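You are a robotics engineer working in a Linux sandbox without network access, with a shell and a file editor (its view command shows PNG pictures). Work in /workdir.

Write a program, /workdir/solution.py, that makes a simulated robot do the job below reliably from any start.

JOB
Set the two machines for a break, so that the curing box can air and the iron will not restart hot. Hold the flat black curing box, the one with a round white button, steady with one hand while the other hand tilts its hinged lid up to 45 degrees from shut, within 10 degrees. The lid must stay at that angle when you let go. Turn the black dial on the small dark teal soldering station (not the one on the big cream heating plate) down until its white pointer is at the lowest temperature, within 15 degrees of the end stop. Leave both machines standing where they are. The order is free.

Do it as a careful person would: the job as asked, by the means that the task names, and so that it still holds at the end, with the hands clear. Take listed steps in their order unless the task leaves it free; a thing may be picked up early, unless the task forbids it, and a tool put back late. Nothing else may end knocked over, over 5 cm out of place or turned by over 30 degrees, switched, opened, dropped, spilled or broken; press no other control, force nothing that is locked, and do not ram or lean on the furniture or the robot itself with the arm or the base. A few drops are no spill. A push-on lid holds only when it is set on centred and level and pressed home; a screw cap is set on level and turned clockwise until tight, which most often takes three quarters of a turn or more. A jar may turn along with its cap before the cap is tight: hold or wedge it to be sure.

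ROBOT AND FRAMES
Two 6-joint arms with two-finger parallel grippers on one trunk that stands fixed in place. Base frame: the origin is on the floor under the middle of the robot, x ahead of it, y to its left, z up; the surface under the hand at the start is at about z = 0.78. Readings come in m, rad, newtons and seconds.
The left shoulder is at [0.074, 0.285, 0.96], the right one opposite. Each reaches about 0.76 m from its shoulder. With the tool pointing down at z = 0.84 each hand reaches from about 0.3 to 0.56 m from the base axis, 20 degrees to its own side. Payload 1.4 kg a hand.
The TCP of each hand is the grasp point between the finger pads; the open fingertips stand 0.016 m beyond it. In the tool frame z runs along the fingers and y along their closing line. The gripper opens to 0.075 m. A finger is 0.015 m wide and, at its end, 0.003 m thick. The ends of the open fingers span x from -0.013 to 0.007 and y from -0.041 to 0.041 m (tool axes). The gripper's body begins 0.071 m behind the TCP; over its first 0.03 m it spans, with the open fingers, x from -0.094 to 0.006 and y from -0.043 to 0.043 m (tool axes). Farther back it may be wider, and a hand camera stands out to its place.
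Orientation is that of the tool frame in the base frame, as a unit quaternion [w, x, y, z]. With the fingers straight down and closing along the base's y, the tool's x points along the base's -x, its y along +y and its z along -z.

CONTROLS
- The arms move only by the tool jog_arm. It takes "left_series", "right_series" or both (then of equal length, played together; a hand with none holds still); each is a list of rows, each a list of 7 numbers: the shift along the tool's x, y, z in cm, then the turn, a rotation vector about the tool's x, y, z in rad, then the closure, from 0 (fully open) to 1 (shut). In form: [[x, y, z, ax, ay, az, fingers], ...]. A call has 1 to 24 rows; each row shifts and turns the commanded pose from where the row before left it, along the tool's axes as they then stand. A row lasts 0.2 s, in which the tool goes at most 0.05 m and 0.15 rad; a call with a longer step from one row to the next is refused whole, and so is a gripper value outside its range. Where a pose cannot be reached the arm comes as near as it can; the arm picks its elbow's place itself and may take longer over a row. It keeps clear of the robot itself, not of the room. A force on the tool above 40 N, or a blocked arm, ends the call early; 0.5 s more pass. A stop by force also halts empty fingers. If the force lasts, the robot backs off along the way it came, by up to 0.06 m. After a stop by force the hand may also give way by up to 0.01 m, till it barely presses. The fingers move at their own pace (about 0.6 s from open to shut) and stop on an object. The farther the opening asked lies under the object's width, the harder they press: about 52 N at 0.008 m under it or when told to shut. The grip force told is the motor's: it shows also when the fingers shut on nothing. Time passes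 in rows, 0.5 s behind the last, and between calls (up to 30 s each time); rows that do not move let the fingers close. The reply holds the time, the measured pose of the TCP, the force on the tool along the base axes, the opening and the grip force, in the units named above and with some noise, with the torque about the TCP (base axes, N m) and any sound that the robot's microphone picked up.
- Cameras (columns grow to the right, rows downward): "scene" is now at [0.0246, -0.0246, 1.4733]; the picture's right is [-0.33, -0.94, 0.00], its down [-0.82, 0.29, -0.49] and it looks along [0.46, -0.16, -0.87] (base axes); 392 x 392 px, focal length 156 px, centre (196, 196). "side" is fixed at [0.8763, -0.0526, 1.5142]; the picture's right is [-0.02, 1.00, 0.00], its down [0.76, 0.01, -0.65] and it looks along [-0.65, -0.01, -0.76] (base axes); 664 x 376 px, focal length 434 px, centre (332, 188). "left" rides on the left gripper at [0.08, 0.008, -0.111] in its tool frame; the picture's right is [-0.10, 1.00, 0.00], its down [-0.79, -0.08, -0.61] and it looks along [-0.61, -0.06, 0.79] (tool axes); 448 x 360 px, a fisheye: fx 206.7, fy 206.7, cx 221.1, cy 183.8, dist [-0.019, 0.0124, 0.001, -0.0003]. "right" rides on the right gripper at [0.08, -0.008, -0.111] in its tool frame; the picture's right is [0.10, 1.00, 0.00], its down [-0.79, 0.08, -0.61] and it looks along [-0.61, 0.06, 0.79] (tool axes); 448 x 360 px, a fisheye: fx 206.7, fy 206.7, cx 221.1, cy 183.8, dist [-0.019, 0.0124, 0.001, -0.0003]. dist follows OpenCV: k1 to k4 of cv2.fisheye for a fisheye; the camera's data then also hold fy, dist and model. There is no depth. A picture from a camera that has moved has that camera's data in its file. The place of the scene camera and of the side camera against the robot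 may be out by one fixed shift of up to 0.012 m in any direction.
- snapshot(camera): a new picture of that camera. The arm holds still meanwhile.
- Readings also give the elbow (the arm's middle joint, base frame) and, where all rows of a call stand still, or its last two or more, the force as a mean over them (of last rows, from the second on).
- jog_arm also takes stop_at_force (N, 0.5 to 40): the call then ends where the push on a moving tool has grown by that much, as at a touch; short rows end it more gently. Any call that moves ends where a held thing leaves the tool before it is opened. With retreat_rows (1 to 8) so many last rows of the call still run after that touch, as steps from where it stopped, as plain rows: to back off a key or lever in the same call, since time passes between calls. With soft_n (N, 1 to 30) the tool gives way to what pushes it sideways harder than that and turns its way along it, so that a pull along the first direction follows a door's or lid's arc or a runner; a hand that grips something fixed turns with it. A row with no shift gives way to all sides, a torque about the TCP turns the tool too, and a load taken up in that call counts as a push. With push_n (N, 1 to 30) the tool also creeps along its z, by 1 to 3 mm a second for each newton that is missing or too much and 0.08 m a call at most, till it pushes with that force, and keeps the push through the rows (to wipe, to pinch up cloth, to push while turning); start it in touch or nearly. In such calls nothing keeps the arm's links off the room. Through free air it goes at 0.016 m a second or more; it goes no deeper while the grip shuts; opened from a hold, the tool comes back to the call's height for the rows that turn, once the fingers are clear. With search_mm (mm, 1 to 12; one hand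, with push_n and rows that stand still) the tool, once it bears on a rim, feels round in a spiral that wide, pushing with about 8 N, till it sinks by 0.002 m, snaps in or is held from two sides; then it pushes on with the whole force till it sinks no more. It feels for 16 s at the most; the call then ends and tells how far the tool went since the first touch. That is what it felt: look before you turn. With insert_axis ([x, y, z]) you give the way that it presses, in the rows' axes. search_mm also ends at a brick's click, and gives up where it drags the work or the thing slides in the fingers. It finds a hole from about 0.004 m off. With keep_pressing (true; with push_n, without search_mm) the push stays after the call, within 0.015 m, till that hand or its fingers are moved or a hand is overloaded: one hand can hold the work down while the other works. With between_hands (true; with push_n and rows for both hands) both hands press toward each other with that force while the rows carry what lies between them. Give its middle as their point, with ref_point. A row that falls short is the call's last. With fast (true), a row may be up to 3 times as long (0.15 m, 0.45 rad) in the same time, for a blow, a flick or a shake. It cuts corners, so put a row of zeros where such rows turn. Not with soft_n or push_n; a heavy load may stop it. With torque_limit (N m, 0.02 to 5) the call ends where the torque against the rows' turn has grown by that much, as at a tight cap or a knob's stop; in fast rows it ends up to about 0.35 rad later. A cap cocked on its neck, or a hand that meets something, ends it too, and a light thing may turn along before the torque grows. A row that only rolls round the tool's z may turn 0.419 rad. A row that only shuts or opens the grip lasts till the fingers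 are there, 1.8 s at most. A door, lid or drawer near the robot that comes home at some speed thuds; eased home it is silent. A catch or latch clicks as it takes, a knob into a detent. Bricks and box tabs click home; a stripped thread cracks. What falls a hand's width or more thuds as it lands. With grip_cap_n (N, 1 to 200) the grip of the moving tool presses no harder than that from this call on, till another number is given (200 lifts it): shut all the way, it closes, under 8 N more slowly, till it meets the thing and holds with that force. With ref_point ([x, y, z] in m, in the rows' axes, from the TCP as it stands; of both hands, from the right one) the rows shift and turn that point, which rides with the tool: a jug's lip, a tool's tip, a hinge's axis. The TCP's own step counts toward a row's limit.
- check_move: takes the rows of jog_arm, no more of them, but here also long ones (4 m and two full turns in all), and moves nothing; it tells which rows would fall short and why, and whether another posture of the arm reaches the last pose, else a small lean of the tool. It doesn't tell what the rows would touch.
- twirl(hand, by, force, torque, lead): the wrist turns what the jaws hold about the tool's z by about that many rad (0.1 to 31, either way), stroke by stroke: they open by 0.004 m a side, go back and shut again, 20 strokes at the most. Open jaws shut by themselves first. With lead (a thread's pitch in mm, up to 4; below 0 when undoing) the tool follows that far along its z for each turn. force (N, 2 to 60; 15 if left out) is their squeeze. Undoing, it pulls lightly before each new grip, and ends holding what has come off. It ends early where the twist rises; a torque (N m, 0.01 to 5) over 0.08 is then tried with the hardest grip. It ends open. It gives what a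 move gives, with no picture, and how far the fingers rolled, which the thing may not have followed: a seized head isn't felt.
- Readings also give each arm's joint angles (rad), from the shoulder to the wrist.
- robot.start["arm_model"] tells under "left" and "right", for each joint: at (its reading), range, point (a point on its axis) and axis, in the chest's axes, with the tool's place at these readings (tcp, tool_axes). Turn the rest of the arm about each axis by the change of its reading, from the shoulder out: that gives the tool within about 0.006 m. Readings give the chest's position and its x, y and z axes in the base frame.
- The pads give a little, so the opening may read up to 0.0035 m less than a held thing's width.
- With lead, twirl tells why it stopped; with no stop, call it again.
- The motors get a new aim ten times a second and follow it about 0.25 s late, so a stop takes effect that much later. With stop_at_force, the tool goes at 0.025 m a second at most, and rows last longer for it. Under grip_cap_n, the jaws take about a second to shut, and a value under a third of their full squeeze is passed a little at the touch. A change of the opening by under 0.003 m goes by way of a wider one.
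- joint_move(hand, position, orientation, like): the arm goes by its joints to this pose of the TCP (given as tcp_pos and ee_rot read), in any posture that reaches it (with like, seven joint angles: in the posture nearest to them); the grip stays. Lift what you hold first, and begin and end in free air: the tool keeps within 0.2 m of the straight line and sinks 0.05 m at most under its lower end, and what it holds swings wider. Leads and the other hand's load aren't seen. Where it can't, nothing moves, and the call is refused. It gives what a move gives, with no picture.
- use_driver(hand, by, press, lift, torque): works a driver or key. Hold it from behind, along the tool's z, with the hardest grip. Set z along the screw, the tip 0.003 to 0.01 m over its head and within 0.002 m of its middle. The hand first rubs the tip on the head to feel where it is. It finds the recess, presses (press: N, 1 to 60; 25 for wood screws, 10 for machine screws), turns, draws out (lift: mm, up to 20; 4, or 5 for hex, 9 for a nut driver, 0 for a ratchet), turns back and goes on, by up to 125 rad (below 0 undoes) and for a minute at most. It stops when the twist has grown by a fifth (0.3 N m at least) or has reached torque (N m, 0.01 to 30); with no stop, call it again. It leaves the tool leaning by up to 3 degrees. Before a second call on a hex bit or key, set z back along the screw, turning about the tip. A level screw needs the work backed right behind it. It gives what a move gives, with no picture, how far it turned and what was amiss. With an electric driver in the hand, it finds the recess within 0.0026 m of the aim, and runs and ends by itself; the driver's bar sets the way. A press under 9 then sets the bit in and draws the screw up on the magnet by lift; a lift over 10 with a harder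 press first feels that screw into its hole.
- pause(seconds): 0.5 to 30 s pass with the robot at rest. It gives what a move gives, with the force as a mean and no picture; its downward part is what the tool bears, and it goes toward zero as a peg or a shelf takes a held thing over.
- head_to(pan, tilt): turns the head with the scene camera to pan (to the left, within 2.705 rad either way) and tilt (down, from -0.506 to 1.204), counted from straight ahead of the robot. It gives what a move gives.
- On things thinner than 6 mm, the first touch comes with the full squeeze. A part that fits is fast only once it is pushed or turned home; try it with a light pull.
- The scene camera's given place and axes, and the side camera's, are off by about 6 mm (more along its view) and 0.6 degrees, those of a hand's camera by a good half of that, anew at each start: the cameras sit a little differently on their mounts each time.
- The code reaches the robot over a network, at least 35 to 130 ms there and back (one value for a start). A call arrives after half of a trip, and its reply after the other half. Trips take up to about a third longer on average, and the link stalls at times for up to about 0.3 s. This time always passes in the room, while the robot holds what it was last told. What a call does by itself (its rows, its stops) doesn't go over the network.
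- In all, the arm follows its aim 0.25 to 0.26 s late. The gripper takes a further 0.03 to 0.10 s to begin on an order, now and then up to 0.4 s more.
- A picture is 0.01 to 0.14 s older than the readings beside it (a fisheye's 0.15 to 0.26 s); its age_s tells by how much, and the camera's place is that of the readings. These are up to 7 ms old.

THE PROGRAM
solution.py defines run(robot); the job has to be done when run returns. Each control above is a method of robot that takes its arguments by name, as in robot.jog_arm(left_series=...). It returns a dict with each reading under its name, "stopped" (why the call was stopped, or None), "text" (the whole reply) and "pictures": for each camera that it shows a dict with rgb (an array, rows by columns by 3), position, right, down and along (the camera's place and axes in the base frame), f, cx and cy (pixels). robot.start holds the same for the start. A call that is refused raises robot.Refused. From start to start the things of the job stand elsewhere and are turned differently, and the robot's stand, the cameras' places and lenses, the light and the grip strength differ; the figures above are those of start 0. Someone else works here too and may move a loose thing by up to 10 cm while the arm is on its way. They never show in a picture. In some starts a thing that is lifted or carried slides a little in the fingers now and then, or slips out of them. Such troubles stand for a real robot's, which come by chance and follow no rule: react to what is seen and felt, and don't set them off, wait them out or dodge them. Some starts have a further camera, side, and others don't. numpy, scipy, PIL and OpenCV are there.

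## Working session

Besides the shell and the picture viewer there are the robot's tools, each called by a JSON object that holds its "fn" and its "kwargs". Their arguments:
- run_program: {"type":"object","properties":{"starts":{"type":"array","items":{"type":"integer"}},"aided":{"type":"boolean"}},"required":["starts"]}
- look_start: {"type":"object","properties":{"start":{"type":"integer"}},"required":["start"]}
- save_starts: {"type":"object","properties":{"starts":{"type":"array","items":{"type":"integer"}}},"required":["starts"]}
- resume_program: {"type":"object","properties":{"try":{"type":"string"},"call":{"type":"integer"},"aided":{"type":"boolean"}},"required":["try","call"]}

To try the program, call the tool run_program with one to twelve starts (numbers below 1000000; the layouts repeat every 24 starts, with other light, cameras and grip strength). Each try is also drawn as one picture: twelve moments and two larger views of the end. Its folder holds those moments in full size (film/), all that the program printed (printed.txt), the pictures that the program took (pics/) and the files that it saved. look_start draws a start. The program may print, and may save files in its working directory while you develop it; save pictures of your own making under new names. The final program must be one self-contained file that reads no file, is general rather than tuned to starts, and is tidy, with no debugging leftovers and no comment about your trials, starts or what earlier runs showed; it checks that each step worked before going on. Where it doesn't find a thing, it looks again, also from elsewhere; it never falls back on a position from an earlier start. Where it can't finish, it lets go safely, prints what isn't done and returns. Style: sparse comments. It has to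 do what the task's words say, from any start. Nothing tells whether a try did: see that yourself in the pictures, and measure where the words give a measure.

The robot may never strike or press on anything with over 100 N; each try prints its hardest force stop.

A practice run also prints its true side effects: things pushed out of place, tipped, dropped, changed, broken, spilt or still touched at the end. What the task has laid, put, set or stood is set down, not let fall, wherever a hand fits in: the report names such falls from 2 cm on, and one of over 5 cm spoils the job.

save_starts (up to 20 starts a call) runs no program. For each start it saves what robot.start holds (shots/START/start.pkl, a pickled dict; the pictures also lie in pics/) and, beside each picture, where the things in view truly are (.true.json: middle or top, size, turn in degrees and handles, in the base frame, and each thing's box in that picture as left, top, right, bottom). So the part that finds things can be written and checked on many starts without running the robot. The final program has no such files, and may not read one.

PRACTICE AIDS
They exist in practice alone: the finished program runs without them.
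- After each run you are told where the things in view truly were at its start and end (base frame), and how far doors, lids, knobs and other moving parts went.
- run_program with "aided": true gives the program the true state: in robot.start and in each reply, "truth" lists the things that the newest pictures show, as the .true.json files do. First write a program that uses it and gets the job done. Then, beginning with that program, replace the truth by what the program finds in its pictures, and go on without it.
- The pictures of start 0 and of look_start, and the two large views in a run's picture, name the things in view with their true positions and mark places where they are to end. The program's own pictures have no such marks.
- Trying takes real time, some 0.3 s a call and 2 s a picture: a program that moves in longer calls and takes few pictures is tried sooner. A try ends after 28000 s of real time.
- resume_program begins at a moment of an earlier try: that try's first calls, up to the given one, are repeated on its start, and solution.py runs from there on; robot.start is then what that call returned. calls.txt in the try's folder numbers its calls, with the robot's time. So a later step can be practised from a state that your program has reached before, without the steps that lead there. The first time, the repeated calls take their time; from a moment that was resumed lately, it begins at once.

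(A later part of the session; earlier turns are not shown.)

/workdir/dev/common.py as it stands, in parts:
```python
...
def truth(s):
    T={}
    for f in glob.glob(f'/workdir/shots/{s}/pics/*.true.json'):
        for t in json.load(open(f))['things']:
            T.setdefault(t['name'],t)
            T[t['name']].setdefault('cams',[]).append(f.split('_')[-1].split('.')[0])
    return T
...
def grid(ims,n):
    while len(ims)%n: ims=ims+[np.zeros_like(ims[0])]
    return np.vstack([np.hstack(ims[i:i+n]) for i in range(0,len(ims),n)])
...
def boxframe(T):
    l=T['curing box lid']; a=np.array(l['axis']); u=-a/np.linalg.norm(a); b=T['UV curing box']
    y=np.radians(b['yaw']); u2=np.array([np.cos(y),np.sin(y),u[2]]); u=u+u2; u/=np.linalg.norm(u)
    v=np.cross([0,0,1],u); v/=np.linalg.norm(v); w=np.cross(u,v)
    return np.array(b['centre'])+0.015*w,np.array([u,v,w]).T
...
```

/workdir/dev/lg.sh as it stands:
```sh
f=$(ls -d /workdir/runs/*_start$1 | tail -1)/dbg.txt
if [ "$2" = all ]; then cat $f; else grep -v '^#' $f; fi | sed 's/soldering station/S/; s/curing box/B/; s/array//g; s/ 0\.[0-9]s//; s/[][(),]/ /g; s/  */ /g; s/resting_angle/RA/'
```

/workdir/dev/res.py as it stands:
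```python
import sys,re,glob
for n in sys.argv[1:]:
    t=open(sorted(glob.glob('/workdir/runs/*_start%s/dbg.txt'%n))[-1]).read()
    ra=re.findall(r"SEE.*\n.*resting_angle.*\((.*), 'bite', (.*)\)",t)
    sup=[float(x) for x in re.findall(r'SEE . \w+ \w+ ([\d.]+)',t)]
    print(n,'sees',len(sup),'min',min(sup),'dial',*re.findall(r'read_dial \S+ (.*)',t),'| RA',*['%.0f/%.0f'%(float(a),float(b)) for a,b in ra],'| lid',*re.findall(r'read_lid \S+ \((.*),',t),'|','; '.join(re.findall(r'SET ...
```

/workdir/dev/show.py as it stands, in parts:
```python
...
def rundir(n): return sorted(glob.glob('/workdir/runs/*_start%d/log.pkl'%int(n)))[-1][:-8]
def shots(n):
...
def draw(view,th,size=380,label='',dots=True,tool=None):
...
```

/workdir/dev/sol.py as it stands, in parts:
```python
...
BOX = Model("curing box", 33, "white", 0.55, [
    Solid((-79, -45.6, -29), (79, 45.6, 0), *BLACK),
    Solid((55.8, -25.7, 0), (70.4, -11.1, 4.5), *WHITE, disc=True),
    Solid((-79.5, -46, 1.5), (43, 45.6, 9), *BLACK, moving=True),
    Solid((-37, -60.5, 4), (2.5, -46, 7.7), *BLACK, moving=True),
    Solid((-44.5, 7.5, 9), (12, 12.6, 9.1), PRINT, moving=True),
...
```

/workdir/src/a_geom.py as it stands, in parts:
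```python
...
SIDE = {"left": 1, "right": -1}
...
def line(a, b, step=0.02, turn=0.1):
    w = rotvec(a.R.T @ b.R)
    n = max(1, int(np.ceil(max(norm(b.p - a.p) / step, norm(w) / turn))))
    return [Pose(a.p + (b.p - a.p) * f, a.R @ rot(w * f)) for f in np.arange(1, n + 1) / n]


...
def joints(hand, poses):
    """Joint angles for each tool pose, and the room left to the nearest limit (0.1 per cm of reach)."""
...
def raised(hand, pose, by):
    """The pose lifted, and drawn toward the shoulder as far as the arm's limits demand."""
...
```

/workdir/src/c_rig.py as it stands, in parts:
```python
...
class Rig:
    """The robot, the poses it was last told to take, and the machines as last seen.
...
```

{"fn": "run_program", "kwargs": {"starts": [25,26,28,29,37,45]}}

```text
start 25: the program ran to its end; ended at 120 s after 88 calls; force stops 0; side effects: none; picture: runs/009_start25/film.png
truly, at the start (base frame, m): UV curing box middle [0.541, -0.117, 0.799], turned -103.0 degrees; curing box lid middle [0.544, -0.1, 0.819], turned to -0.0 degrees (shut 0.0, open 100.0); temperature dial middle [0.614, 0.033, 0.839], turned to 70.0 degrees (shut 0.0, open 240.0); soldering iron middle [0.321, 0.103, 0.795], turned -101.0 degrees; heating plate dial middle [0.355, -0.415, 0.836], turned to 0.0 degrees (shut 0.0, open 240.0); small black phone middle [0.361, -0.013, 0.784], turned -86.0 degrees; wide rubber offcut middle [0.39, 0.046, 0.785], turned 0.0 degrees; tin heat shield middle [0.392, 0.123, 0.788], turned -90.0 degrees; flat file middle [0.412, 0.048, 0.789], turned -83.0 degrees; tweezers arm middle [0.411, 0.123, 0.793], turned to -0.0 degrees (shut 0.0, open 5.0); red soldering pad middle [0.372, 0.17, 0.785], turned -92.0 degrees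; curved tweezers middle [0.413, 0.132, 0.792], turned -55.0 degrees; blue phone mainboard middle [0.325, 0.22, 0.79], turned -73.0 degrees; red precision screwdriver middle [0.448, 0.043, 0.793], turned -97.0 degrees; small lithium cell middle [0.441, 0.119, 0.79], turned -140.0 degrees; heating plate switch middle [0.357, -0.482, 0.827], turned to -12.0 degrees (shut -12.0, open 12.0)
truly, at the end (base frame, m): UV curing box middle [0.541, -0.117, 0.799], turned -104.0 degrees; curing box lid middle [0.557, -0.102, 0.851], turned to 44.1 degrees (shut 0.0, open 100.0); temperature dial middle [0.614, 0.033, 0.839], turned to -0.0 degrees (shut 0.0, open 240.0); blue phone mainboard middle [0.325, 0.22, 0.79], turned -73.0 degrees; scorched rubber block middle [0.409, 0.295, 0.787], turned 0.0 degrees; red soldering pad middle [0.372, 0.17, 0.785], turned -92.0 degrees; heating plate dial middle [0.355, -0.415, 0.836], turned to 0.0 degrees (shut 0.0, open 240.0); long rubber block middle [0.417, 0.325, 0.787], turned 0.0 degrees; silicone work mat middle [0.414, 0.184, 0.784], turned -92.0 degrees; white earbud middle [0.47, 0.219, 0.791], turned -102.0 degrees; charging board middle [0.353, 0.364, 0.781], turned -28.0 degrees; tweezers arm middle [0.411, 0.123, 0.793], turned to -0.0 degrees (shut 0.0, open 5.0); tin heat shield middle [0.392, 0.123, 0.788], turned -90.0 degrees; curved tweezers middle [0.413, 0.132, 0.792], turned -55.0 degrees; opened neckband module middle [0.478, 0.166, 0.791], turned -57.0 degrees; curing box button middle [0.509, -0.173, 0.815], slid to -0.0 (shut 0.0, open 0.002)
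truly, parts that move: curing box lid turns from 0 (shut) to 100 (open) degrees: -0 at the start, -0 to 45 on the way, 44.1 at the end; temperature dial turns from 0 (shut) to 240 (open) degrees: 70 at the start, 0 to 70 on the way, -0 at the end; heating plate dial turns from 0 (shut) to 240 (open) degrees: 0 at the start, 0 to 0 on the way, 0 at the end; tweezers arm turns from 0 (shut) to 5 (open) degrees: -0 at the start, -0 to -0 on the way, -0 at the end; heating plate switch turns from -12 (shut) to 12 (open) degrees: -12 at the start, -12 to -12 on the way, -12 at the end; curing box button slides from 0 (shut) to 2 (open) mm: -0 at the start, -0 to -0 on the way, -0 at the end; soldering station switch turns from -12 (shut) to 12 (open) degrees: -12 at the start, -12 to -12 on the way, -12 at the end; middle mat lid turns from 0 (shut) to 130 (open) degrees: -0 at the start, -0 to -0 on the way, -0 at the end

start 26: the program ran to its end; ended at 363 s after 209 calls; force stops 0; side effects: none; picture: runs/009_start26/film.png
truly, at the start (base frame, m): UV curing box middle [0.414, -0.142, 0.795], turned -30.0 degrees; curing box lid middle [0.399, -0.134, 0.815], turned to -0.0 degrees (shut 0.0, open 100.0); temperature dial middle [0.614, 0.083, 0.839], turned to 70.0 degrees (shut 0.0, open 240.0); heating plate dial middle [0.355, -0.365, 0.836], turned to 0.0 degrees (shut 0.0, open 240.0); soldering iron middle [0.321, 0.153, 0.795], turned -101.0 degrees; small black phone middle [0.361, 0.037, 0.784], turned -86.0 degrees; wide rubber offcut middle [0.39, 0.096, 0.785], turned 0.0 degrees; heating plate switch middle [0.357, -0.432, 0.827], turned to -12.0 degrees (shut -12.0, open 12.0); flat file middle [0.412, 0.098, 0.789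], turned -83.0 degrees; curing box button middle [0.459, -0.189, 0.811], slid to -0.0 (shut 0.0, open 0.002); tin heat shield middle [0.392, 0.173, 0.788], turned -90.0 degrees; tweezers arm middle [0.411, 0.173, 0.793], turned to -0.0 degrees (shut 0.0, open 5.0); red precision screwdriver middle [0.448, 0.093, 0.793], turned -97.0 degrees; screen heating plate middle [0.45, -0.39, 0.806], turned -90.0 degrees; curved tweezers middle [0.413, 0.182, 0.792], turned -55.0 degrees; paper warranty label middle [0.464, 0.024, 0.783], its own corners [[0.446, 0.036, 0.784], [0.464, 0.001, 0.78], [0.482, 0.011, 0.781], [0.463, 0.046, 0.784]], 100% lying open
truly, at the end (base frame, m): UV curing box middle [0.414, -0.142, 0.795], turned -30.0 degrees; curing box lid middle [0.399, -0.134, 0.815], turned to -0.0 degrees (shut 0.0, open 100.0); temperature dial middle [0.614, 0.083, 0.839], turned to 0.0 degrees (shut 0.0, open 240.0); heating plate dial middle [0.355, -0.365, 0.836], turned to 0.0 degrees (shut 0.0, open 240.0); blue phone mainboard middle [0.325, 0.27, 0.79], turned -73.0 degrees; red soldering pad middle [0.372, 0.22, 0.785], turned -92.0 degrees; silicone work mat middle [0.415, 0.234, 0.784], turned -92.0 degrees; tweezers arm middle [0.411, 0.173, 0.793], turned to -0.0 degrees (shut 0.0, open 5.0); tin heat shield middle [0.392, 0.173, 0.788], turned -90.0 degrees; curved tweezers middle [0.413, 0.182, 0.792], turned -55.0 degrees; curing box button middle [0.459, -0.189, 0.811], slid to -0.0 (shut 0.0, open 0.002); scorched rubber block middle [0.409, 0.345, 0.787], turned 0.0 degrees; soldering iron middle [0.321, 0.153, 0.795], turned -101.0 degrees; white earbud middle [0.47, 0.269, 0.791], turned -102.0 degrees; glue crumb middle [0.416, 0.158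, 0.789], turned -90.0 degrees; opened neckband module middle [0.478, 0.216, 0.791], turned -57.0 degrees
truly, parts that move: curing box lid turns from 0 (shut) to 100 (open) degrees: -0 at the start, -0 to -0 on the way, -0 at the end; temperature dial turns from 0 (shut) to 240 (open) degrees: 70 at the start, -0 to 70 on the way, 0 at the end; heating plate dial turns from 0 (shut) to 240 (open) degrees: 0 at the start, 0 to 0 on the way, 0 at the end; heating plate switch turns from -12 (shut) to 12 (open) degrees: -12 at the start, -12 to -12 on the way, -12 at the end; curing box button slides from 0 (shut) to 2 (open) mm: -0 at the start, -0 to -0 on the way, -0 at the end; tweezers arm turns from 0 (shut) to 5 (open) degrees: -0 at the start, -0 to -0 on the way, -0 at the end; soldering station switch turns from -12 (shut) to 12 (open) degrees: -12 at the start, -12 to -12 on the way, -12 at the end; right mat lid turns from 0 (shut) to 130 (open) degrees: -0 at the start, -0 to -0 on the way, -0 at the end
Not done: tilting the lid, because no free way for the left hand.

start 28: the program ran to its end; ended at 123 s after 95 calls; force stops 0; side effects: none; picture: runs/009_start28/film.png
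truly, at the start (base frame, m): UV curing box middle [0.526, -0.085, 0.799], turned 13.0 degrees; curing box lid middle [0.509, -0.09, 0.819], turned to -0.0 degrees (shut 0.0, open 100.0); temperature dial middle [0.614, 0.083, 0.839], turned to 70.0 degrees (shut 0.0, open 240.0); soldering iron middle [0.321, 0.153, 0.795], turned -101.0 degrees; small black phone middle [0.361, 0.037, 0.784], turned -86.0 degrees; wide rubber offcut middle [0.39, 0.096, 0.785], turned 0.0 degrees; flat file middle [0.412, 0.098, 0.789], turned -83.0 degrees; tin heat shield middle [0.392, 0.173, 0.788], turned -90.0 degrees; tweezers arm middle [0.411, 0.173, 0.793], turned to -0.0 degrees (shut 0.0, open 5.0); curved tweezers middle [0.413, 0.182, 0.792], turned -55.0 degrees; red soldering pad middle [0.372, 0.22, 0.785], turned -92.0 degrees; red precision screwdriver middle [0.448, 0.093, 0.793], turned -97.0 degrees; key flex strip middle [0.408, 0.203, 0.788], turned -42.0 degrees; small lithium cell middle [0.441, 0.169, 0.79], turned -140.0 degrees; blue phone mainboard middle [0.325, 0.27, 0.79], turned -73.0 degrees; paper warranty label middle [0.464, 0.024, 0.783], its own corners [[0.446, 0.036, 0.784], [0.465, 0.001, 0.78], [0.482, 0.011, 0.781], [0.463, 0.046, 0.784]], 100% lying open
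truly, at the end (base frame, m): UV curing box middle [0.525, -0.084, 0.799], turned 11.0 degrees; curing box lid middle [0.506, -0.075, 0.852], turned to 44.2 degrees (shut 0.0, open 100.0); temperature dial middle [0.614, 0.083, 0.839], turned to -0.0 degrees (shut 0.0, open 240.0); heating plate dial middle [0.355, -0.365, 0.836], turned to 0.0 degrees (shut 0.0, open 240.0); blue phone mainboard middle [0.325, 0.27, 0.79], turned -73.0 degrees; red soldering pad middle [0.372, 0.22, 0.785], turned -92.0 degrees; key flex strip middle [0.408, 0.203, 0.788], turned -42.0 degrees; silicone work mat middle [0.415, 0.234, 0.784], turned -92.0 degrees; tweezers arm middle [0.411, 0.173, 0.793], turned to -0.0 degrees (shut 0.0, open 5.0); tin heat shield middle [0.392, 0.173, 0.788], turned -90.0 degrees; curved tweezers middle [0.413, 0.182, 0.792], turned -55.0 degrees; earpiece speaker middle [0.457, 0.256, 0.789], turned -66.0 degrees; scorched rubber block middle [0.409, 0.345, 0.787], turned 0.0 degrees; white earbud middle [0.47, 0.269, 0.791], turned -102.0 degrees; soldering iron middle [0.321, 0.153, 0.795], turned -101.0 degrees; opened neckband module middle [0.478, 0.216, 0.791], turned -57.0 degrees
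truly, parts that move: curing box lid turns from 0 (shut) to 100 (open) degrees: -0 at the start, -0 to 44.3 on the way, 44.2 at the end; temperature dial turns from 0 (shut) to 240 (open) degrees: 70 at the start, 0 to 70 on the way, -0 at the end; tweezers arm turns from 0 (shut) to 5 (open) degrees: -0 at the start, -0 to -0 on the way, -0 at the end; heating plate dial turns from 0 (shut) to 240 (open) degrees: 0 at the start, 0 to 0 on the way, 0 at the end; soldering station switch turns from -12 (shut) to 12 (open) degrees: -12 at the start, -12 to -12 on the way, -12 at the end; right mat lid turns from 0 (shut) to 130 (open) degrees: -0 at the start, -0 to -0 on the way, -0 at the end; middle mat lid turns from 0 (shut) to 130 (open) degrees: -0 at the start, -0 to -0 on the way, -0 at the end; curing box button slides from 0 (shut) to 2 (open) mm: -0 at the start, -0 to -0 on the way, -0 at the end

start 29: the program ran to its end; ended at 123 s after 89 calls; force stops 0; side effects: none; picture: runs/009_start29/film.png
truly, at the start (base frame, m): UV curing box middle [0.536, -0.058, 0.799], turned -171.0 degrees; curing box lid middle [0.553, -0.054, 0.819], turned to -0.0 degrees (shut 0.0, open 100.0); temperature dial middle [0.614, 0.083, 0.839], turned to 70.0 degrees (shut 0.0, open 240.0); heating plate dial middle [0.355, -0.365, 0.836], turned to 0.0 degrees (shut 0.0, open 240.0); soldering iron middle [0.321, 0.153, 0.795], turned -101.0 degrees; small black phone middle [0.361, 0.037, 0.784], turned -86.0 degrees; wide rubber offcut middle [0.39, 0.096, 0.785], turned 0.0 degrees; flat file middle [0.412, 0.098, 0.789], turned -83.0 degrees; tin heat shield middle [0.392, 0.173, 0.788], turned -90.0 degrees; heating plate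 switch middle [0.357, -0.432, 0.827], turned to -12.0 degrees (shut -12.0, open 12.0); tweezers arm middle [0.411, 0.173, 0.793], turned to -0.0 degrees (shut 0.0, open 5.0); paper warranty label middle [0.451, -0.026, 0.812], its own corners [[0.462, -0.045, 0.814], [0.46, -0.006, 0.812], [0.44, -0.007, 0.81], [0.442, -0.046, 0.812]], 100% lying open; curved tweezers middle [0.413, 0.182, 0.792], turned -55.0 degrees; red precision screwdriver middle [0.448, 0.093, 0.793], turned -97.0 degrees; screen heating plate middle [0.45, -0.39, 0.806], turned -90.0 degrees; curing box button middle [0.471, -0.049, 0.814], slid to -0.0 (shut 0.0, open 0.002)
truly, at the end (base frame, m): UV curing box middle [0.55, -0.047, 0.799], turned 177.0 degrees; curing box lid middle [0.567, -0.06, 0.851], turned to 43.8 degrees (shut 0.0, open 100.0); temperature dial middle [0.614, 0.083, 0.839], turned to 0.1 degrees (shut 0.0, open 240.0); heating plate dial middle [0.355, -0.365, 0.836], turned to 0.0 degrees (shut 0.0, open 240.0); blue phone mainboard middle [0.325, 0.27, 0.79], turned -73.0 degrees; red soldering pad middle [0.372, 0.22, 0.785], turned -92.0 degrees; tweezers arm middle [0.411, 0.173, 0.793], turned to -0.0 degrees (shut 0.0, open 5.0); tin heat shield middle [0.392, 0.173, 0.788], turned -90.0 degrees; silicone work mat middle [0.415, 0.234, 0.784], turned -92.0 degrees; curved tweezers middle [0.413, 0.182, 0.792], turned -55.0 degrees; heating plate switch middle [0.357, -0.432, 0.827], turned to -12.0 degrees (shut -12.0, open 12.0); soldering iron middle [0.321, 0.153, 0.795], turned -101.0 degrees; white earbud middle [0.47, 0.269, 0.791], turned -102.0 degrees; scorched rubber block middle [0.409, 0.345, 0.787], turned 0.0 degrees; small lithium cell middle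 [0.441, 0.169, 0.79], turned -140.0 degrees; opened neckband module middle [0.478, 0.216, 0.791], turned -57.0 degrees
truly, parts that move: curing box lid turns from 0 (shut) to 100 (open) degrees: -0 at the start, -0 to 43.9 on the way, 43.8 at the end; temperature dial turns from 0 (shut) to 240 (open) degrees: 70 at the start, -0 to 70 on the way, 0.1 at the end; heating plate dial turns from 0 (shut) to 240 (open) degrees: 0 at the start, 0 to 0 on the way, 0 at the end; heating plate switch turns from -12 (shut) to 12 (open) degrees: -12 at the start, -12 to -12 on the way, -12 at the end; tweezers arm turns from 0 (shut) to 5 (open) degrees: -0 at the start, -0 to -0 on the way, -0 at the end; curing box button slides from 0 (shut) to 2 (open) mm: -0 at the start, -0 to -0 on the way, -0 at the end; fan rotor turns from 0 (shut) to 360 (open) degrees: -0 at the start, -0 to -0 on the way, -0 at the end; soldering station switch turns from -12 (shut) to 12 (open) degrees: -12 at the start, -12 to -12 on the way, -12 at the end

start 37: the program ran to its end; ended at 1 s after 1 calls; force stops 0; side effects: none; picture: runs/009_start37/film.png
truly, at the start (base frame, m): UV curing box middle [0.357, 0.335, 0.799], turned -87.0 degrees; curing box lid middle [0.355, 0.353, 0.819], turned to -0.0 degrees (shut 0.0, open 100.0); temperature dial middle [0.305, 0.492, 0.839], turned to 70.0 degrees (shut 0.0, open 240.0); paper warranty label middle [0.283, 0.315, 0.781], its own corners [[0.304, 0.324, 0.783], [0.278, 0.293, 0.781], [0.263, 0.306, 0.781], [0.288, 0.337, 0.782]], 100% lying open; soldering iron cord middle [0.299, 0.336, 0.785]; spare part pack middle [0.239, 0.371, 0.782], turned 45.0 degrees; curing box button middle [0.343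, 0.271, 0.815], slid to -0.0 (shut 0.0, open 0.002); small black phone middle [0.16, 0.279, 0.784], turned -42.0 degrees; flat file middle [0.155, 0.358, 0.788], turned -39.0 degrees; wide rubber offcut middle [0.139, 0.34, 0.785], turned 45.0 degrees; red precision screwdriver middle [0.181, 0.377, 0.793], turned -52.0 degrees; right mat lid middle [0.217, 0.412, 0.787], turned to -0.0 degrees (shut 0.0, open 130.0); middle mat lid middle [0.193, 0.439, 0.787], turned to -0.0 degrees (shut 0.0, open 130.0); SIM card holder middle [0.165, 0.432, 0.783], turned -57.0 degrees; soldering station switch middle [0.335, 0.45, 0.83], turned to -12.0 degrees (shut -12.0, open 12.0); small lithium cell middle [0.124, 0.428, 0.789], turned -95.0 degrees
truly, at the end (base frame, m): UV curing box middle [0.357, 0.335, 0.799], turned -87.0 degrees; curing box lid middle [0.355, 0.353, 0.819], turned to -0.0 degrees (shut 0.0, open 100.0); temperature dial middle [0.305, 0.492, 0.839], turned to 70.0 degrees (shut 0.0, open 240.0); paper warranty label middle [0.283, 0.315, 0.781], its own corners [[0.304, 0.324, 0.783], [0.278, 0.293, 0.781], [0.263, 0.306, 0.781], [0.288, 0.337, 0.782]], 100% lying open; soldering iron cord middle [0.299, 0.336, 0.785]; spare part pack middle [0.239, 0.371, 0.782], turned 45.0 degrees; curing box button middle [0.343, 0.271, 0.815], slid to -0.0 (shut 0.0, open 0.002); small black phone middle [0.16, 0.279, 0.784], turned -42.0 degrees; flat file middle [0.155, 0.358, 0.788], turned -39.0 degrees; wide rubber offcut middle [0.139, 0.341, 0.785], turned 45.0 degrees; red precision screwdriver middle [0.181, 0.378, 0.794], turned -52.0 degrees; right mat lid middle [0.217, 0.412, 0.787], turned to -0.0 degrees (shut 0.0, open 130.0); middle mat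 lid middle [0.193, 0.44, 0.787], turned to -0.0 degrees (shut 0.0, open 130.0); SIM card holder middle [0.165, 0.432, 0.783], turned -57.0 degrees; soldering station switch middle [0.335, 0.45, 0.83], turned to -12.0 degrees (shut -12.0, open 12.0); small lithium cell middle [0.124, 0.428, 0.789], turned -95.0 degrees
truly, parts that move: curing box lid turns from 0 (shut) to 100 (open) degrees: -0 at the start, -0 to -0 on the way, -0 at the end; temperature dial turns from 0 (shut) to 240 (open) degrees: 70 at the start, 70 to 70 on the way, 70 at the end; curing box button slides from 0 (shut) to 2 (open) mm: -0 at the start, -0 to -0 on the way, -0 at the end; right mat lid turns from 0 (shut) to 130 (open) degrees: -0 at the start, -0 to -0 on the way, -0 at the end; middle mat lid turns from 0 (shut) to 130 (open) degrees: -0 at the start, -0 to -0 on the way, -0 at the end; soldering station switch turns from -12 (shut) to 12 (open) degrees: -12 at the start, -12 to -12 on the way, -12 at the end
Traceback (most recent call last):
  File "solution.py", line 1295, in run
    try: _run(_Spy(robot))
         ~~~~^^^^^^^^^^^^^
  File "solution.py", line 1239, in run
    wake_up(rig)
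    ~~~~~~~^^^^^
  File "solution.py", line 811, in wake_up
    rig.play({hand: line(at, raised(hand, at, max(0, 1.0 - at.p[2])), 0.03) for hand, at in rig.told.items()})
    ~~~~~~~~^^^^^^^^^^^^^^^^^^^^^^^^^^^^^^^^^^^^^^^^^^^^^^^^^^^^^^^^^^^^^^^^^^^^^^^^^^^^^^^^^^^^^^^^^^^^^^^^^^
  File "solution.py", line 1262, in play
    try: op(s, paths, **o)
         ~~^^^^^^^^^^^^^^^
  File "solution.py", line 692, in play
    raise Setback(f"a move ended early ({trouble})")
<run_path>.Setback: a move ended early (left hand out of reach, approached as far as the arm can)

start 45: the program ran to its end; ended at 119 s after 88 calls; force stops 0; side effects: warranty tag on the floor; warranty tag was pushed out of place; picture: runs/009_start45/film.png
truly, at the start (base frame, m): UV curing box middle [0.538, -0.068, 0.799], turned -106.0 degrees; curing box lid middle [0.542, -0.051, 0.819], turned to -0.0 degrees (shut 0.0, open 100.0); temperature dial middle [0.614, 0.083, 0.839], turned to 70.0 degrees (shut 0.0, open 240.0); heating plate dial middle [0.355, -0.365, 0.836], turned to 0.0 degrees (shut 0.0, open 240.0); charging board middle [0.353, 0.414, 0.781], turned -28.0 degrees; white supply lead middle [0.401, 0.53, 0.844]; tan supply lead middle [0.415, 0.528, 0.845]; red supply lead middle [0.388, 0.54, 0.832]; beige supply lead middle [0.409, 0.538, 0.84]; loudspeaker module middle [0.396, 0.446, 0.785], turned -28.0 degrees; heating plate switch middle [0.358, -0.432, 0.827], turned to -12.0 degrees (shut -12.0, open 12.0); copper heat spreader middle [0.388, 0.457, 0.78], turned -12.0 degrees; long rubber block middle [0.417, 0.375, 0.787], turned 0.0 degrees; scorched rubber block middle [0.409, 0.345, 0.787], turned 0.0 degrees; blue phone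 mainboard middle [0.325, 0.27, 0.79], turned -73.0 degrees; phone back cover middle [0.398, 0.469, 0.784], turned -121.0 degrees
truly, at the end (base frame, m): UV curing box middle [0.538, -0.062, 0.799], turned -105.0 degrees; curing box lid middle [0.557, -0.049, 0.854], turned to 48.3 degrees (shut 0.0, open 100.0); temperature dial middle [0.614, 0.083, 0.839], turned to 0.0 degrees (shut 0.0, open 240.0); heating plate dial middle [0.355, -0.365, 0.836], turned to 0.0 degrees (shut 0.0, open 240.0); blue phone mainboard middle [0.325, 0.27, 0.79], turned -73.0 degrees; red soldering pad middle [0.372, 0.22, 0.785], turned -92.0 degrees; tweezers arm middle [0.411, 0.173, 0.793], turned to -0.0 degrees (shut 0.0, open 5.0); tin heat shield middle [0.392, 0.173, 0.788], turned -90.0 degrees; silicone work mat middle [0.414, 0.234, 0.784], turned -92.0 degrees; curved tweezers middle [0.413, 0.182, 0.792], turned -55.0 degrees; soldering iron middle [0.321, 0.153, 0.795], turned -101.0 degrees; white earbud middle [0.47, 0.269, 0.791], turned -102.0 degrees; scorched rubber block middle [0.409, 0.345, 0.787], turned 0.0 degrees; opened neckband module middle [0.478, 0.216, 0.791], turned -57.0 degrees; small lithium cell middle [0.441, 0.169, 0.79], turned -140.0 degrees; plastic pry stick middle [0.477, 0.243, 0.79], turned -28.0 degrees
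truly, parts that move: curing box lid turns from 0 (shut) to 100 (open) degrees: -0 at the start, -0 to 48.3 on the way, 48.3 at the end; temperature dial turns from 0 (shut) to 240 (open) degrees: 70 at the start, -0 to 70 on the way, 0 at the end; heating plate dial turns from 0 (shut) to 240 (open) degrees: 0 at the start, 0 to 0 on the way, 0 at the end; heating plate switch turns from -12 (shut) to 12 (open) degrees: -12 at the start, -12 to -12 on the way, -12 at the end; curing box button slides from 0 (shut) to 2 (open) mm: -0 at the start, -0 to -0 on the way, -0 at the end; tweezers arm turns from 0 (shut) to 5 (open) degrees: -0 at the start, -0 to -0 on the way, -0 at the end; soldering station switch turns from -12 (shut) to 12 (open) degrees: -12 at the start, -12 to -12 on the way, -12 at the end; right mat lid turns from 0 (shut) to 130 (open) degrees: -0 at the start, -0 to -0 on the way, -0 at the end
```

```bash
cd /workdir/dev && python res.py 25 26 28 29 37 45
```

```text
25 sees 17 min 0.5 dial 78.2 -0.9 | RA -4/10 12/8 32/9 46/10 | lid 0.8 44.5 | 
26 sees 31 min 0.53 dial 74.1 2.7 | RA | lid -0.5 3.3 -1.3 0.9 -0.9 1.9 | no free way for the left hand; no free way for the left hand; no free way for the left hand; no free way for the left hand; the curing box has been moved; no free way for the left hand; no free way for the left hand
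28 sees 20 min 0.43 dial 74.0 2.0 | RA -8/8 14/10 35/11 44/12 47/13 | lid 0.2 39.0 | 
29 sees 18 min 0.44 dial 77.8 3.3 | RA -6/9 12/11 36/16 45/15 | lid -0.5 46.7 | 
Traceback (most recent call last):
  File "/workdir/dev/res.py", line 6, in <module>
    print(n,'sees',len(sup),'min',min(sup),'dial',*re.findall(r'read_dial \S+ (.*)',t),'| RA',*['%.0f/%.0f'%(float(a),float(b)) for a,b in ra],'| lid',*re.findall(r'read_lid \S+ \((.*),',t),'|','; '.join(re.findall(r'SETBACK (.*)',t)))
                                  ~~~^^^^^
ValueError: min() iterable argument is empty
```

```bash
cd /workdir/dev && python res.py 45; bash lg.sh 26 all | grep -n -B14 -m1 SETBACK | cut -c1-150; echo; bash lg.sh 37 all; python - <<'E'
from show import *
L=pickle.load(open(rundir(37)+'/log.pkl','rb')); s=L[0][2]
print({k:v for k,v in s.items() if 'tcp' in k or 'joint' in k or 'rot' in k}); print(L[1][2]['text'][:900])
class R: start=s
g=Rig(R)
for h in SIDE: print(joints(h,line(g.told[h],raised(h,g.told[h],max(0,1-g.told[h].p[2])),.03)))
E
bash lg.sh 29 all | tail -38 | cut -c1-130
```

```text
45 sees 18 min 0.49 dial 74.8 2.6 | RA -7/8 12/9 34/9 43/11 48/11 | lid 0.6 49.8 | 
47- inspect 'curi' 0.418 -0.154 -31 0.65 'sold' 0.601 0.07 -91 0.49 'fume' 0.575 -0.248 -90 0.78 
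48- read_lid -0.5 0.65 
49- plan_lid 8.6s 'right' 2.313 0.6 0.465 0.065 0.011 0.237 0.927 1.569 -0.009 
50-#49 t=73.0 l n=13 0.357 0.255 1.03 err -0.5 -0.2 -1.4 0.4 0.3 -0.3 F 5.0 0.5 2.5 w 0.0298 
51- staging_pose 0. 0. 0.025 
52-#50 t=76.0 r n=11 0.481 -0.182 0.885 err -2.8 0.3 3.1 -0.6 0.1 -0.1 F 1.1 0.5 0.6 w 0.0003 
53- #52 SEE r B 0.68 0.408 -0.139 0.816 d -10. 14.2 2.6 0.3 6.5 -1.5 ang 0.0 tcp 70. 4.4 68.8 
54-#53 t=79.3 r n=5 0.476 -0.167 0.852 err 1.4 -3.7 3. -0.1 -0.6 0. F 3.6 -0.1 0.3 w 0.0003 
55- #55 SEE r B 0.67 0.411 -0.139 0.818 d 2.8 0.8 2.7 0.3 -0.1 -0. ang 0.0 tcp 64.6 12.8 33.1 
56-#56 t=81.8 r n=2 0.473 -0.166 0.836 err 3.4 -3. 6.5 0. -1.1 0.2 F 1.0 -0.1 1.8 w 0.0003 
57- #58 SEE r B 0.64 0.412 -0.139 0.818 d 0.9 -0.1 -0.1 0. 0.1 0. ang 0.0 tcp 62.8 14.6 20.6 
58-#59 t=84.3 r n=2 0.472 -0.167 0.825 err 1.6 -1. 5.4 0.2 -0.8 -0.1 F -2.9 -0.6 0.9 w 0.0003 
59-#60 t=86.5 r n=8 0.472 -0.175 0.802 err 2.8 6. 27. 2.3 -1. -0.8 F -4.9 -1.1 7.9 w 0.0003 
60- staging_pose -0.025 0. 0.025 
61:SETBACK no free way for the left hand

SETBACK a move ended early left hand out of reach approached as far as the arm can 
#1 t=0.8 l n=5 0.243 0.313 0.875 err 0. 0. 0. 0. 0. 0. F 0.0 0.3 0.4 w 0.0751 
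#1 t=0.8 r n=5 0.245 -0.313 0.877 err 0. 0. 0. 0. 0. 0. F -0.1 -0.3 -1.1 w 0.0749 
{'left_tcp_pos': [0.2434, 0.3128, 0.8752], 'left_ee_rot': [0.335, 0.124, 0.933, 0.052], 'left_joint angles': [0.007, -0.901, 0.0, 2.857, 0.494, 1.59, -0.264], 'right_tcp_pos': [0.2465, -0.314, 0.8777], 'right_ee_rot': [0.339, -0.125, 0.931, -0.054], 'right_joint angles': [0.007, -0.895, 0.0, 2.852, 0.482, 1.59, -0.267]}
time: 0.8
left_tcp_pos: [0.243, 0.3132, 0.8753]
left_ee_rot: [0.335, 0.124, 0.933, 0.052]
left_contact_force: [0.0, 0.3, 0.4]
left_moment: [0.02, 0.01, -0.02]
left_grip_width: 0.0751
left_grip_force: 0.0
left_joint angles: [0.009, -0.901, 0.0, 2.857, 0.494, 1.59, -0.264]
left_elbow: [-0.1254, 0.3043, 1.1258]
left hand out of reach, approached as far as the arm can: row 1 (row 1: the arm would meet the robot's body; short by 0.025 m and 0.0 rad)
right_tcp_pos: [0.2455, -0.3132, 0.8775]
right_ee_rot: [0.339, -0.126, 0.931, -0.054]
right_contact_force: [-0.1, -0.3, -1.1]
right_moment: [-0.03, -0.04, 0.0]
right_grip_width: 0.0749
right_grip_force: 0.0
right_joint angles: [0.009, -0.895, 0.0, 2.852, 0.485, 1.59, -0.267]
right_elbow: [-0.1268, -0.3019, 1.1261]
right hand out of reach, approached as far as the arm can: row 1 (row 1: the arm would meet the robot's body; short by 0.022 m and 0.0 
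(array([[-0.011, -0.914,  2.52 ,  0.604,  0.021,  0.261],
       [-0.011, -0.912,  2.421,  0.701,  0.021,  0.261],
       [-0.011, -0.898,  2.319,  0.789,  0.021,  0.261],
       [-0.011, -0.874,  2.214,  0.87 ,  0.021,  0.261],
       [-0.011, -0.844,  2.106,  0.948,  0.021,  0.261]]), array([0.28 , 0.379, 0.481, 0.586, 0.582]))
(array([[ 0.004, -0.907,  2.516,  0.592, -0.019, -0.269],
       [ 0.004, -0.905,  2.419,  0.688, -0.019, -0.269],
       [ 0.004, -0.892,  2.319,  0.774, -0.019, -0.269],
       [ 0.004, -0.87 ,  2.216,  0.855, -0.019, -0.269],
       [ 0.004, -0.841,  2.11 ,  0.931, -0.019, -0.269]]), array([0.284, 0.381, 0.481, 0.584, 0.599]))
#58 t=80.2 r n=8 0.448 -0.099 0.803 err 18.3 12.4 34.3 4.5 -5.9 1.2 F -0.6 0.4 7.6 w 0.0001 
 staging_pose -0.025 0. 0.025 
#59 t=83.5 l n=12 0.5 0.045 0.862 err 2.9 3.5 3.2 0.3 -0.6 0.2 F 3.8 1.4 1.6 w 0.0302 
 #61 SEE l B 0.60 0.535 -0.059 0.802 d -5. -20.7 -10.7 0.2 -1.8 -0.1 ang 0.0 tcp 10.3 -102.3 54.1 
#62 t=86.8 l n=7 0.522 0.02 0.827 err -2.8 3.5 1.5 0.2 0.4 -0. F -4.1 1.4 2.8 w 0.0 
 #64 SEE l B 0.55 0.536 -0.061 0.803 d 0.8 -1.7 0.5 0.6 0. -0.4 ang 0.0 tcp -1.6 -77.4 17.5 
#65 t=89.5 l n=4 0.524 0.02 0.798 err -0.8 2.6 2.2 0. 0.2 0.6 F -2.1 1.8 2.5 w 0.0 
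 #67 SEE l B 0.51 0.537 -0.061 0.803 d 1.2 0.1 0.6 0.9 -0.3 0.9 ang 0.0 tcp -3.9 -75.2 -13.4 
#68 t=92.1 l n=3 0.531 0.001 0.789 err 1.5 1.5 5.7 -0.3 -0.8 -0. F -1.9 1.6 1.1 w 0.0 
 #70 SEE l B 0.51 0.537 -0.061 0.804 d 0.1 -0.1 0.7 0.1 -0.1 -0.1 ang 0.0 tcp -10.1 -54.9 -18.9 
 RA -6.0 'bite' 9.2 
 RA -6.0 'bite' 9.2 
#71 t=95.4 l n=7 0.534 -0.006 0.843 err -3.5 7.4 -15.8 1.5 1.8 0.5 F 0.7 0.3 -0.7 w 0.0 
 RA 11.0 'bite' 10.3 
 #73 SEE l B 0.52 0.536 -0.06 0.804 d -0.9 0.6 -0.1 -0.8 0.4 -0.3 ang 12.5 tcp -10. -53.9 13.9 
 RA 11.7 'bite' 10.9 
#74 t=98.7 l n=7 0.533 -0.023 0.878 err -1. 5.5 -12.3 1. 0.9 0.4 F 0.5 1.5 -2.0 w 0.0 
 RA 36.0 'bite' 13.9 
 detect 1.6s 'B' 0.536 -0.058 0.806 -173 0.44 
 #76 SEE l B 0.44 0.536 -0.058 0.806 d -0.6 2.2 1.5 0.9 -1.1 0.8 ang 36.0 tcp -12.7 -33.1 50.7 
 RA 36.1 'bite' 16.3 
#77 t=102.8 l n=3 0.534 -0.032 0.888 err -0.8 6.8 -13.7 1. 1. 0.6 F -0.4 0.5 -3.9 w 0.0 
 RA 42.1 'bite' 16.7 
 detect 1.6s 'B' 0.535 -0.059 0.804 -174 0.43 
 #79 SEE l B 0.46 0.539 -0.059 0.801 d 3.5 -0.4 -4.8 -2.4 -0.9 1.1 ang 46.0 tcp -10.6 -24.3 65.1 
 RA 45.1 'bite' 14.6 
#80 t=106.8 l n=2 0.519 0.002 0.879 err -1.1 1.8 -5.5 0.4 0.8 0.4 F 6.1 -2.8 -2.0 w 0.0 
#81 t=107.9 l n=3 0.5 0.045 0.899 err 1.1 0.5 -1.6 0. -0.3 0.2 F 4.9 -1.7 -0.7 w 0.0 
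#82 t=108.9 r n=2 0.466 -0.087 0.835 err -0.2 2. 5.9 0.5 -0.5 0.4 F -3.2 -1.8 3.0 w 0.0001 
#83 t=110.0 r n=3 0.465 -0.087 0.881 err -3.2 -1.2 -5.5 0.2 0.4 0.3 F -0.4 -0.9 -3.3 w 0.0001 
#84 t=110.8 r n=1 0.472 -0.068 0.883 err 0.3 -2. 6.3 0.5 -1.1 0.4 F -6.2 -2.1 1.2 w 0.0001 
#85 t=113.6 l n=11 0.357 0.255 1.03 err -0.4 -1.7 -5.8 -0.2 0.7 0.1 F -1.0 -1.8 -4.8 w 0.0 
#86 t=116.7 r n=12 0.505 -0.058 0.953 err -0.6 -0.4 4.1 0.8 -0.4 -0.4 F -13.1 -7.5 -5.1 w 0.0749 
 detect 1.8s 'B' 0.56 -0.023 0.821 176 0.59 
 #88 SEE r B 0.59 0.56 -0.023 0.821 d 19.6 15.8 8.5 4.8 -0.7 -10.7 ang 42.1 tcp 46.2 25.9 125.8 
 inspect 2.5s 'curi' 0.555 -0.025 176 0.59 'sold' 0.617 0.095 -96 0.53 'fume' 0.573 -0.212 -93 0.53 
 read_lid 46.7 0.65 
#89 t=123.0 r n=9 0.357 -0.255 1.03 err -0.7 2.7 -1.7 -0. 0.4 0.6 F 4.1 1.4 2.9 w 0.0749 
```

View /workdir/runs/009_start45/film.png

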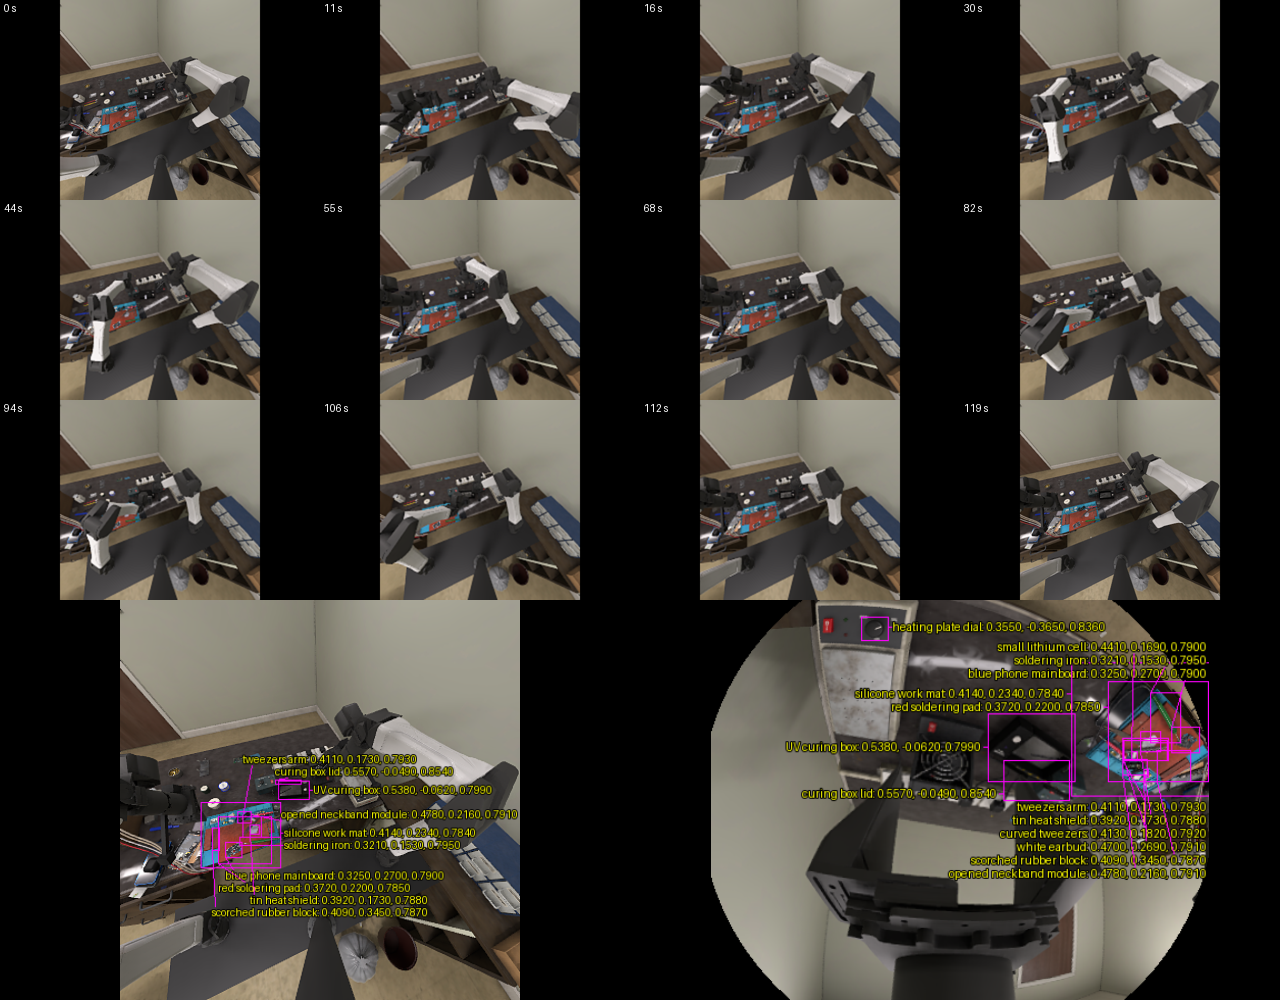

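```bash
cd /workdir/dev && python - <<'E'
from show import *
ims=[]
for n in 45,29:
    S=[d for d in shots(n) if d['seen'] and d['seen'].model is BOX]; print([d['k'] for d in S])
    for d in ([S[0],S[-9],S[-6],S[-5],S[-3],S[-1]] if n==45 else [S[0],S[3],S[-7],S[-4],S[-2],S[-1]]): ims.append(draw(d['view'],d['seen'],label=f"{n}/{d['k']} {d['hand']}",dots=False))
cv2.imwrite('out/a.png',grid(ims,4))
for s in range(24):
    T=truth(s); o,R=boxframe(T); l=T.get('paper warranty label')
    print(s, l and ((np.array(l['centre'])-o)@R*1000).round(),end='; ')
E
```

```text
[43, 46, 49, 52, 57, 60, 63, 66, 69, 72, 75, 78, 87]
[47, 50, 53, 56, 61, 64, 67, 70, 73, 76, 79, 88]
0 [ -89. -121.  -33.]; 1 None; 2 [-41. 169. -27.]; 3 None; 4 [-36. 120. -31.]; 5 [ 79. -45.  -1.]; 6 [ 62. -87. -32.]; 7 [-69. -98. -31.]; 8 None; 9 [ 58. -84. -30.]; 10 None; 11 [-112.  -50.  -33.]; 12 None; 13 [ 31. -72. -33.]; 14 [-45.  99. -31.]; 15 [  4. 132. -27.]; 16 None; 17 None; 18 [-65. 104. -31.]; 19 [-58. 145. -27.]; 20 [ -47. -111.  -33.]; 21 [-14. -47.   9.]; 22 [-121.  -42.  -31.]; 23 [ 10. -94. -31.]; 
```

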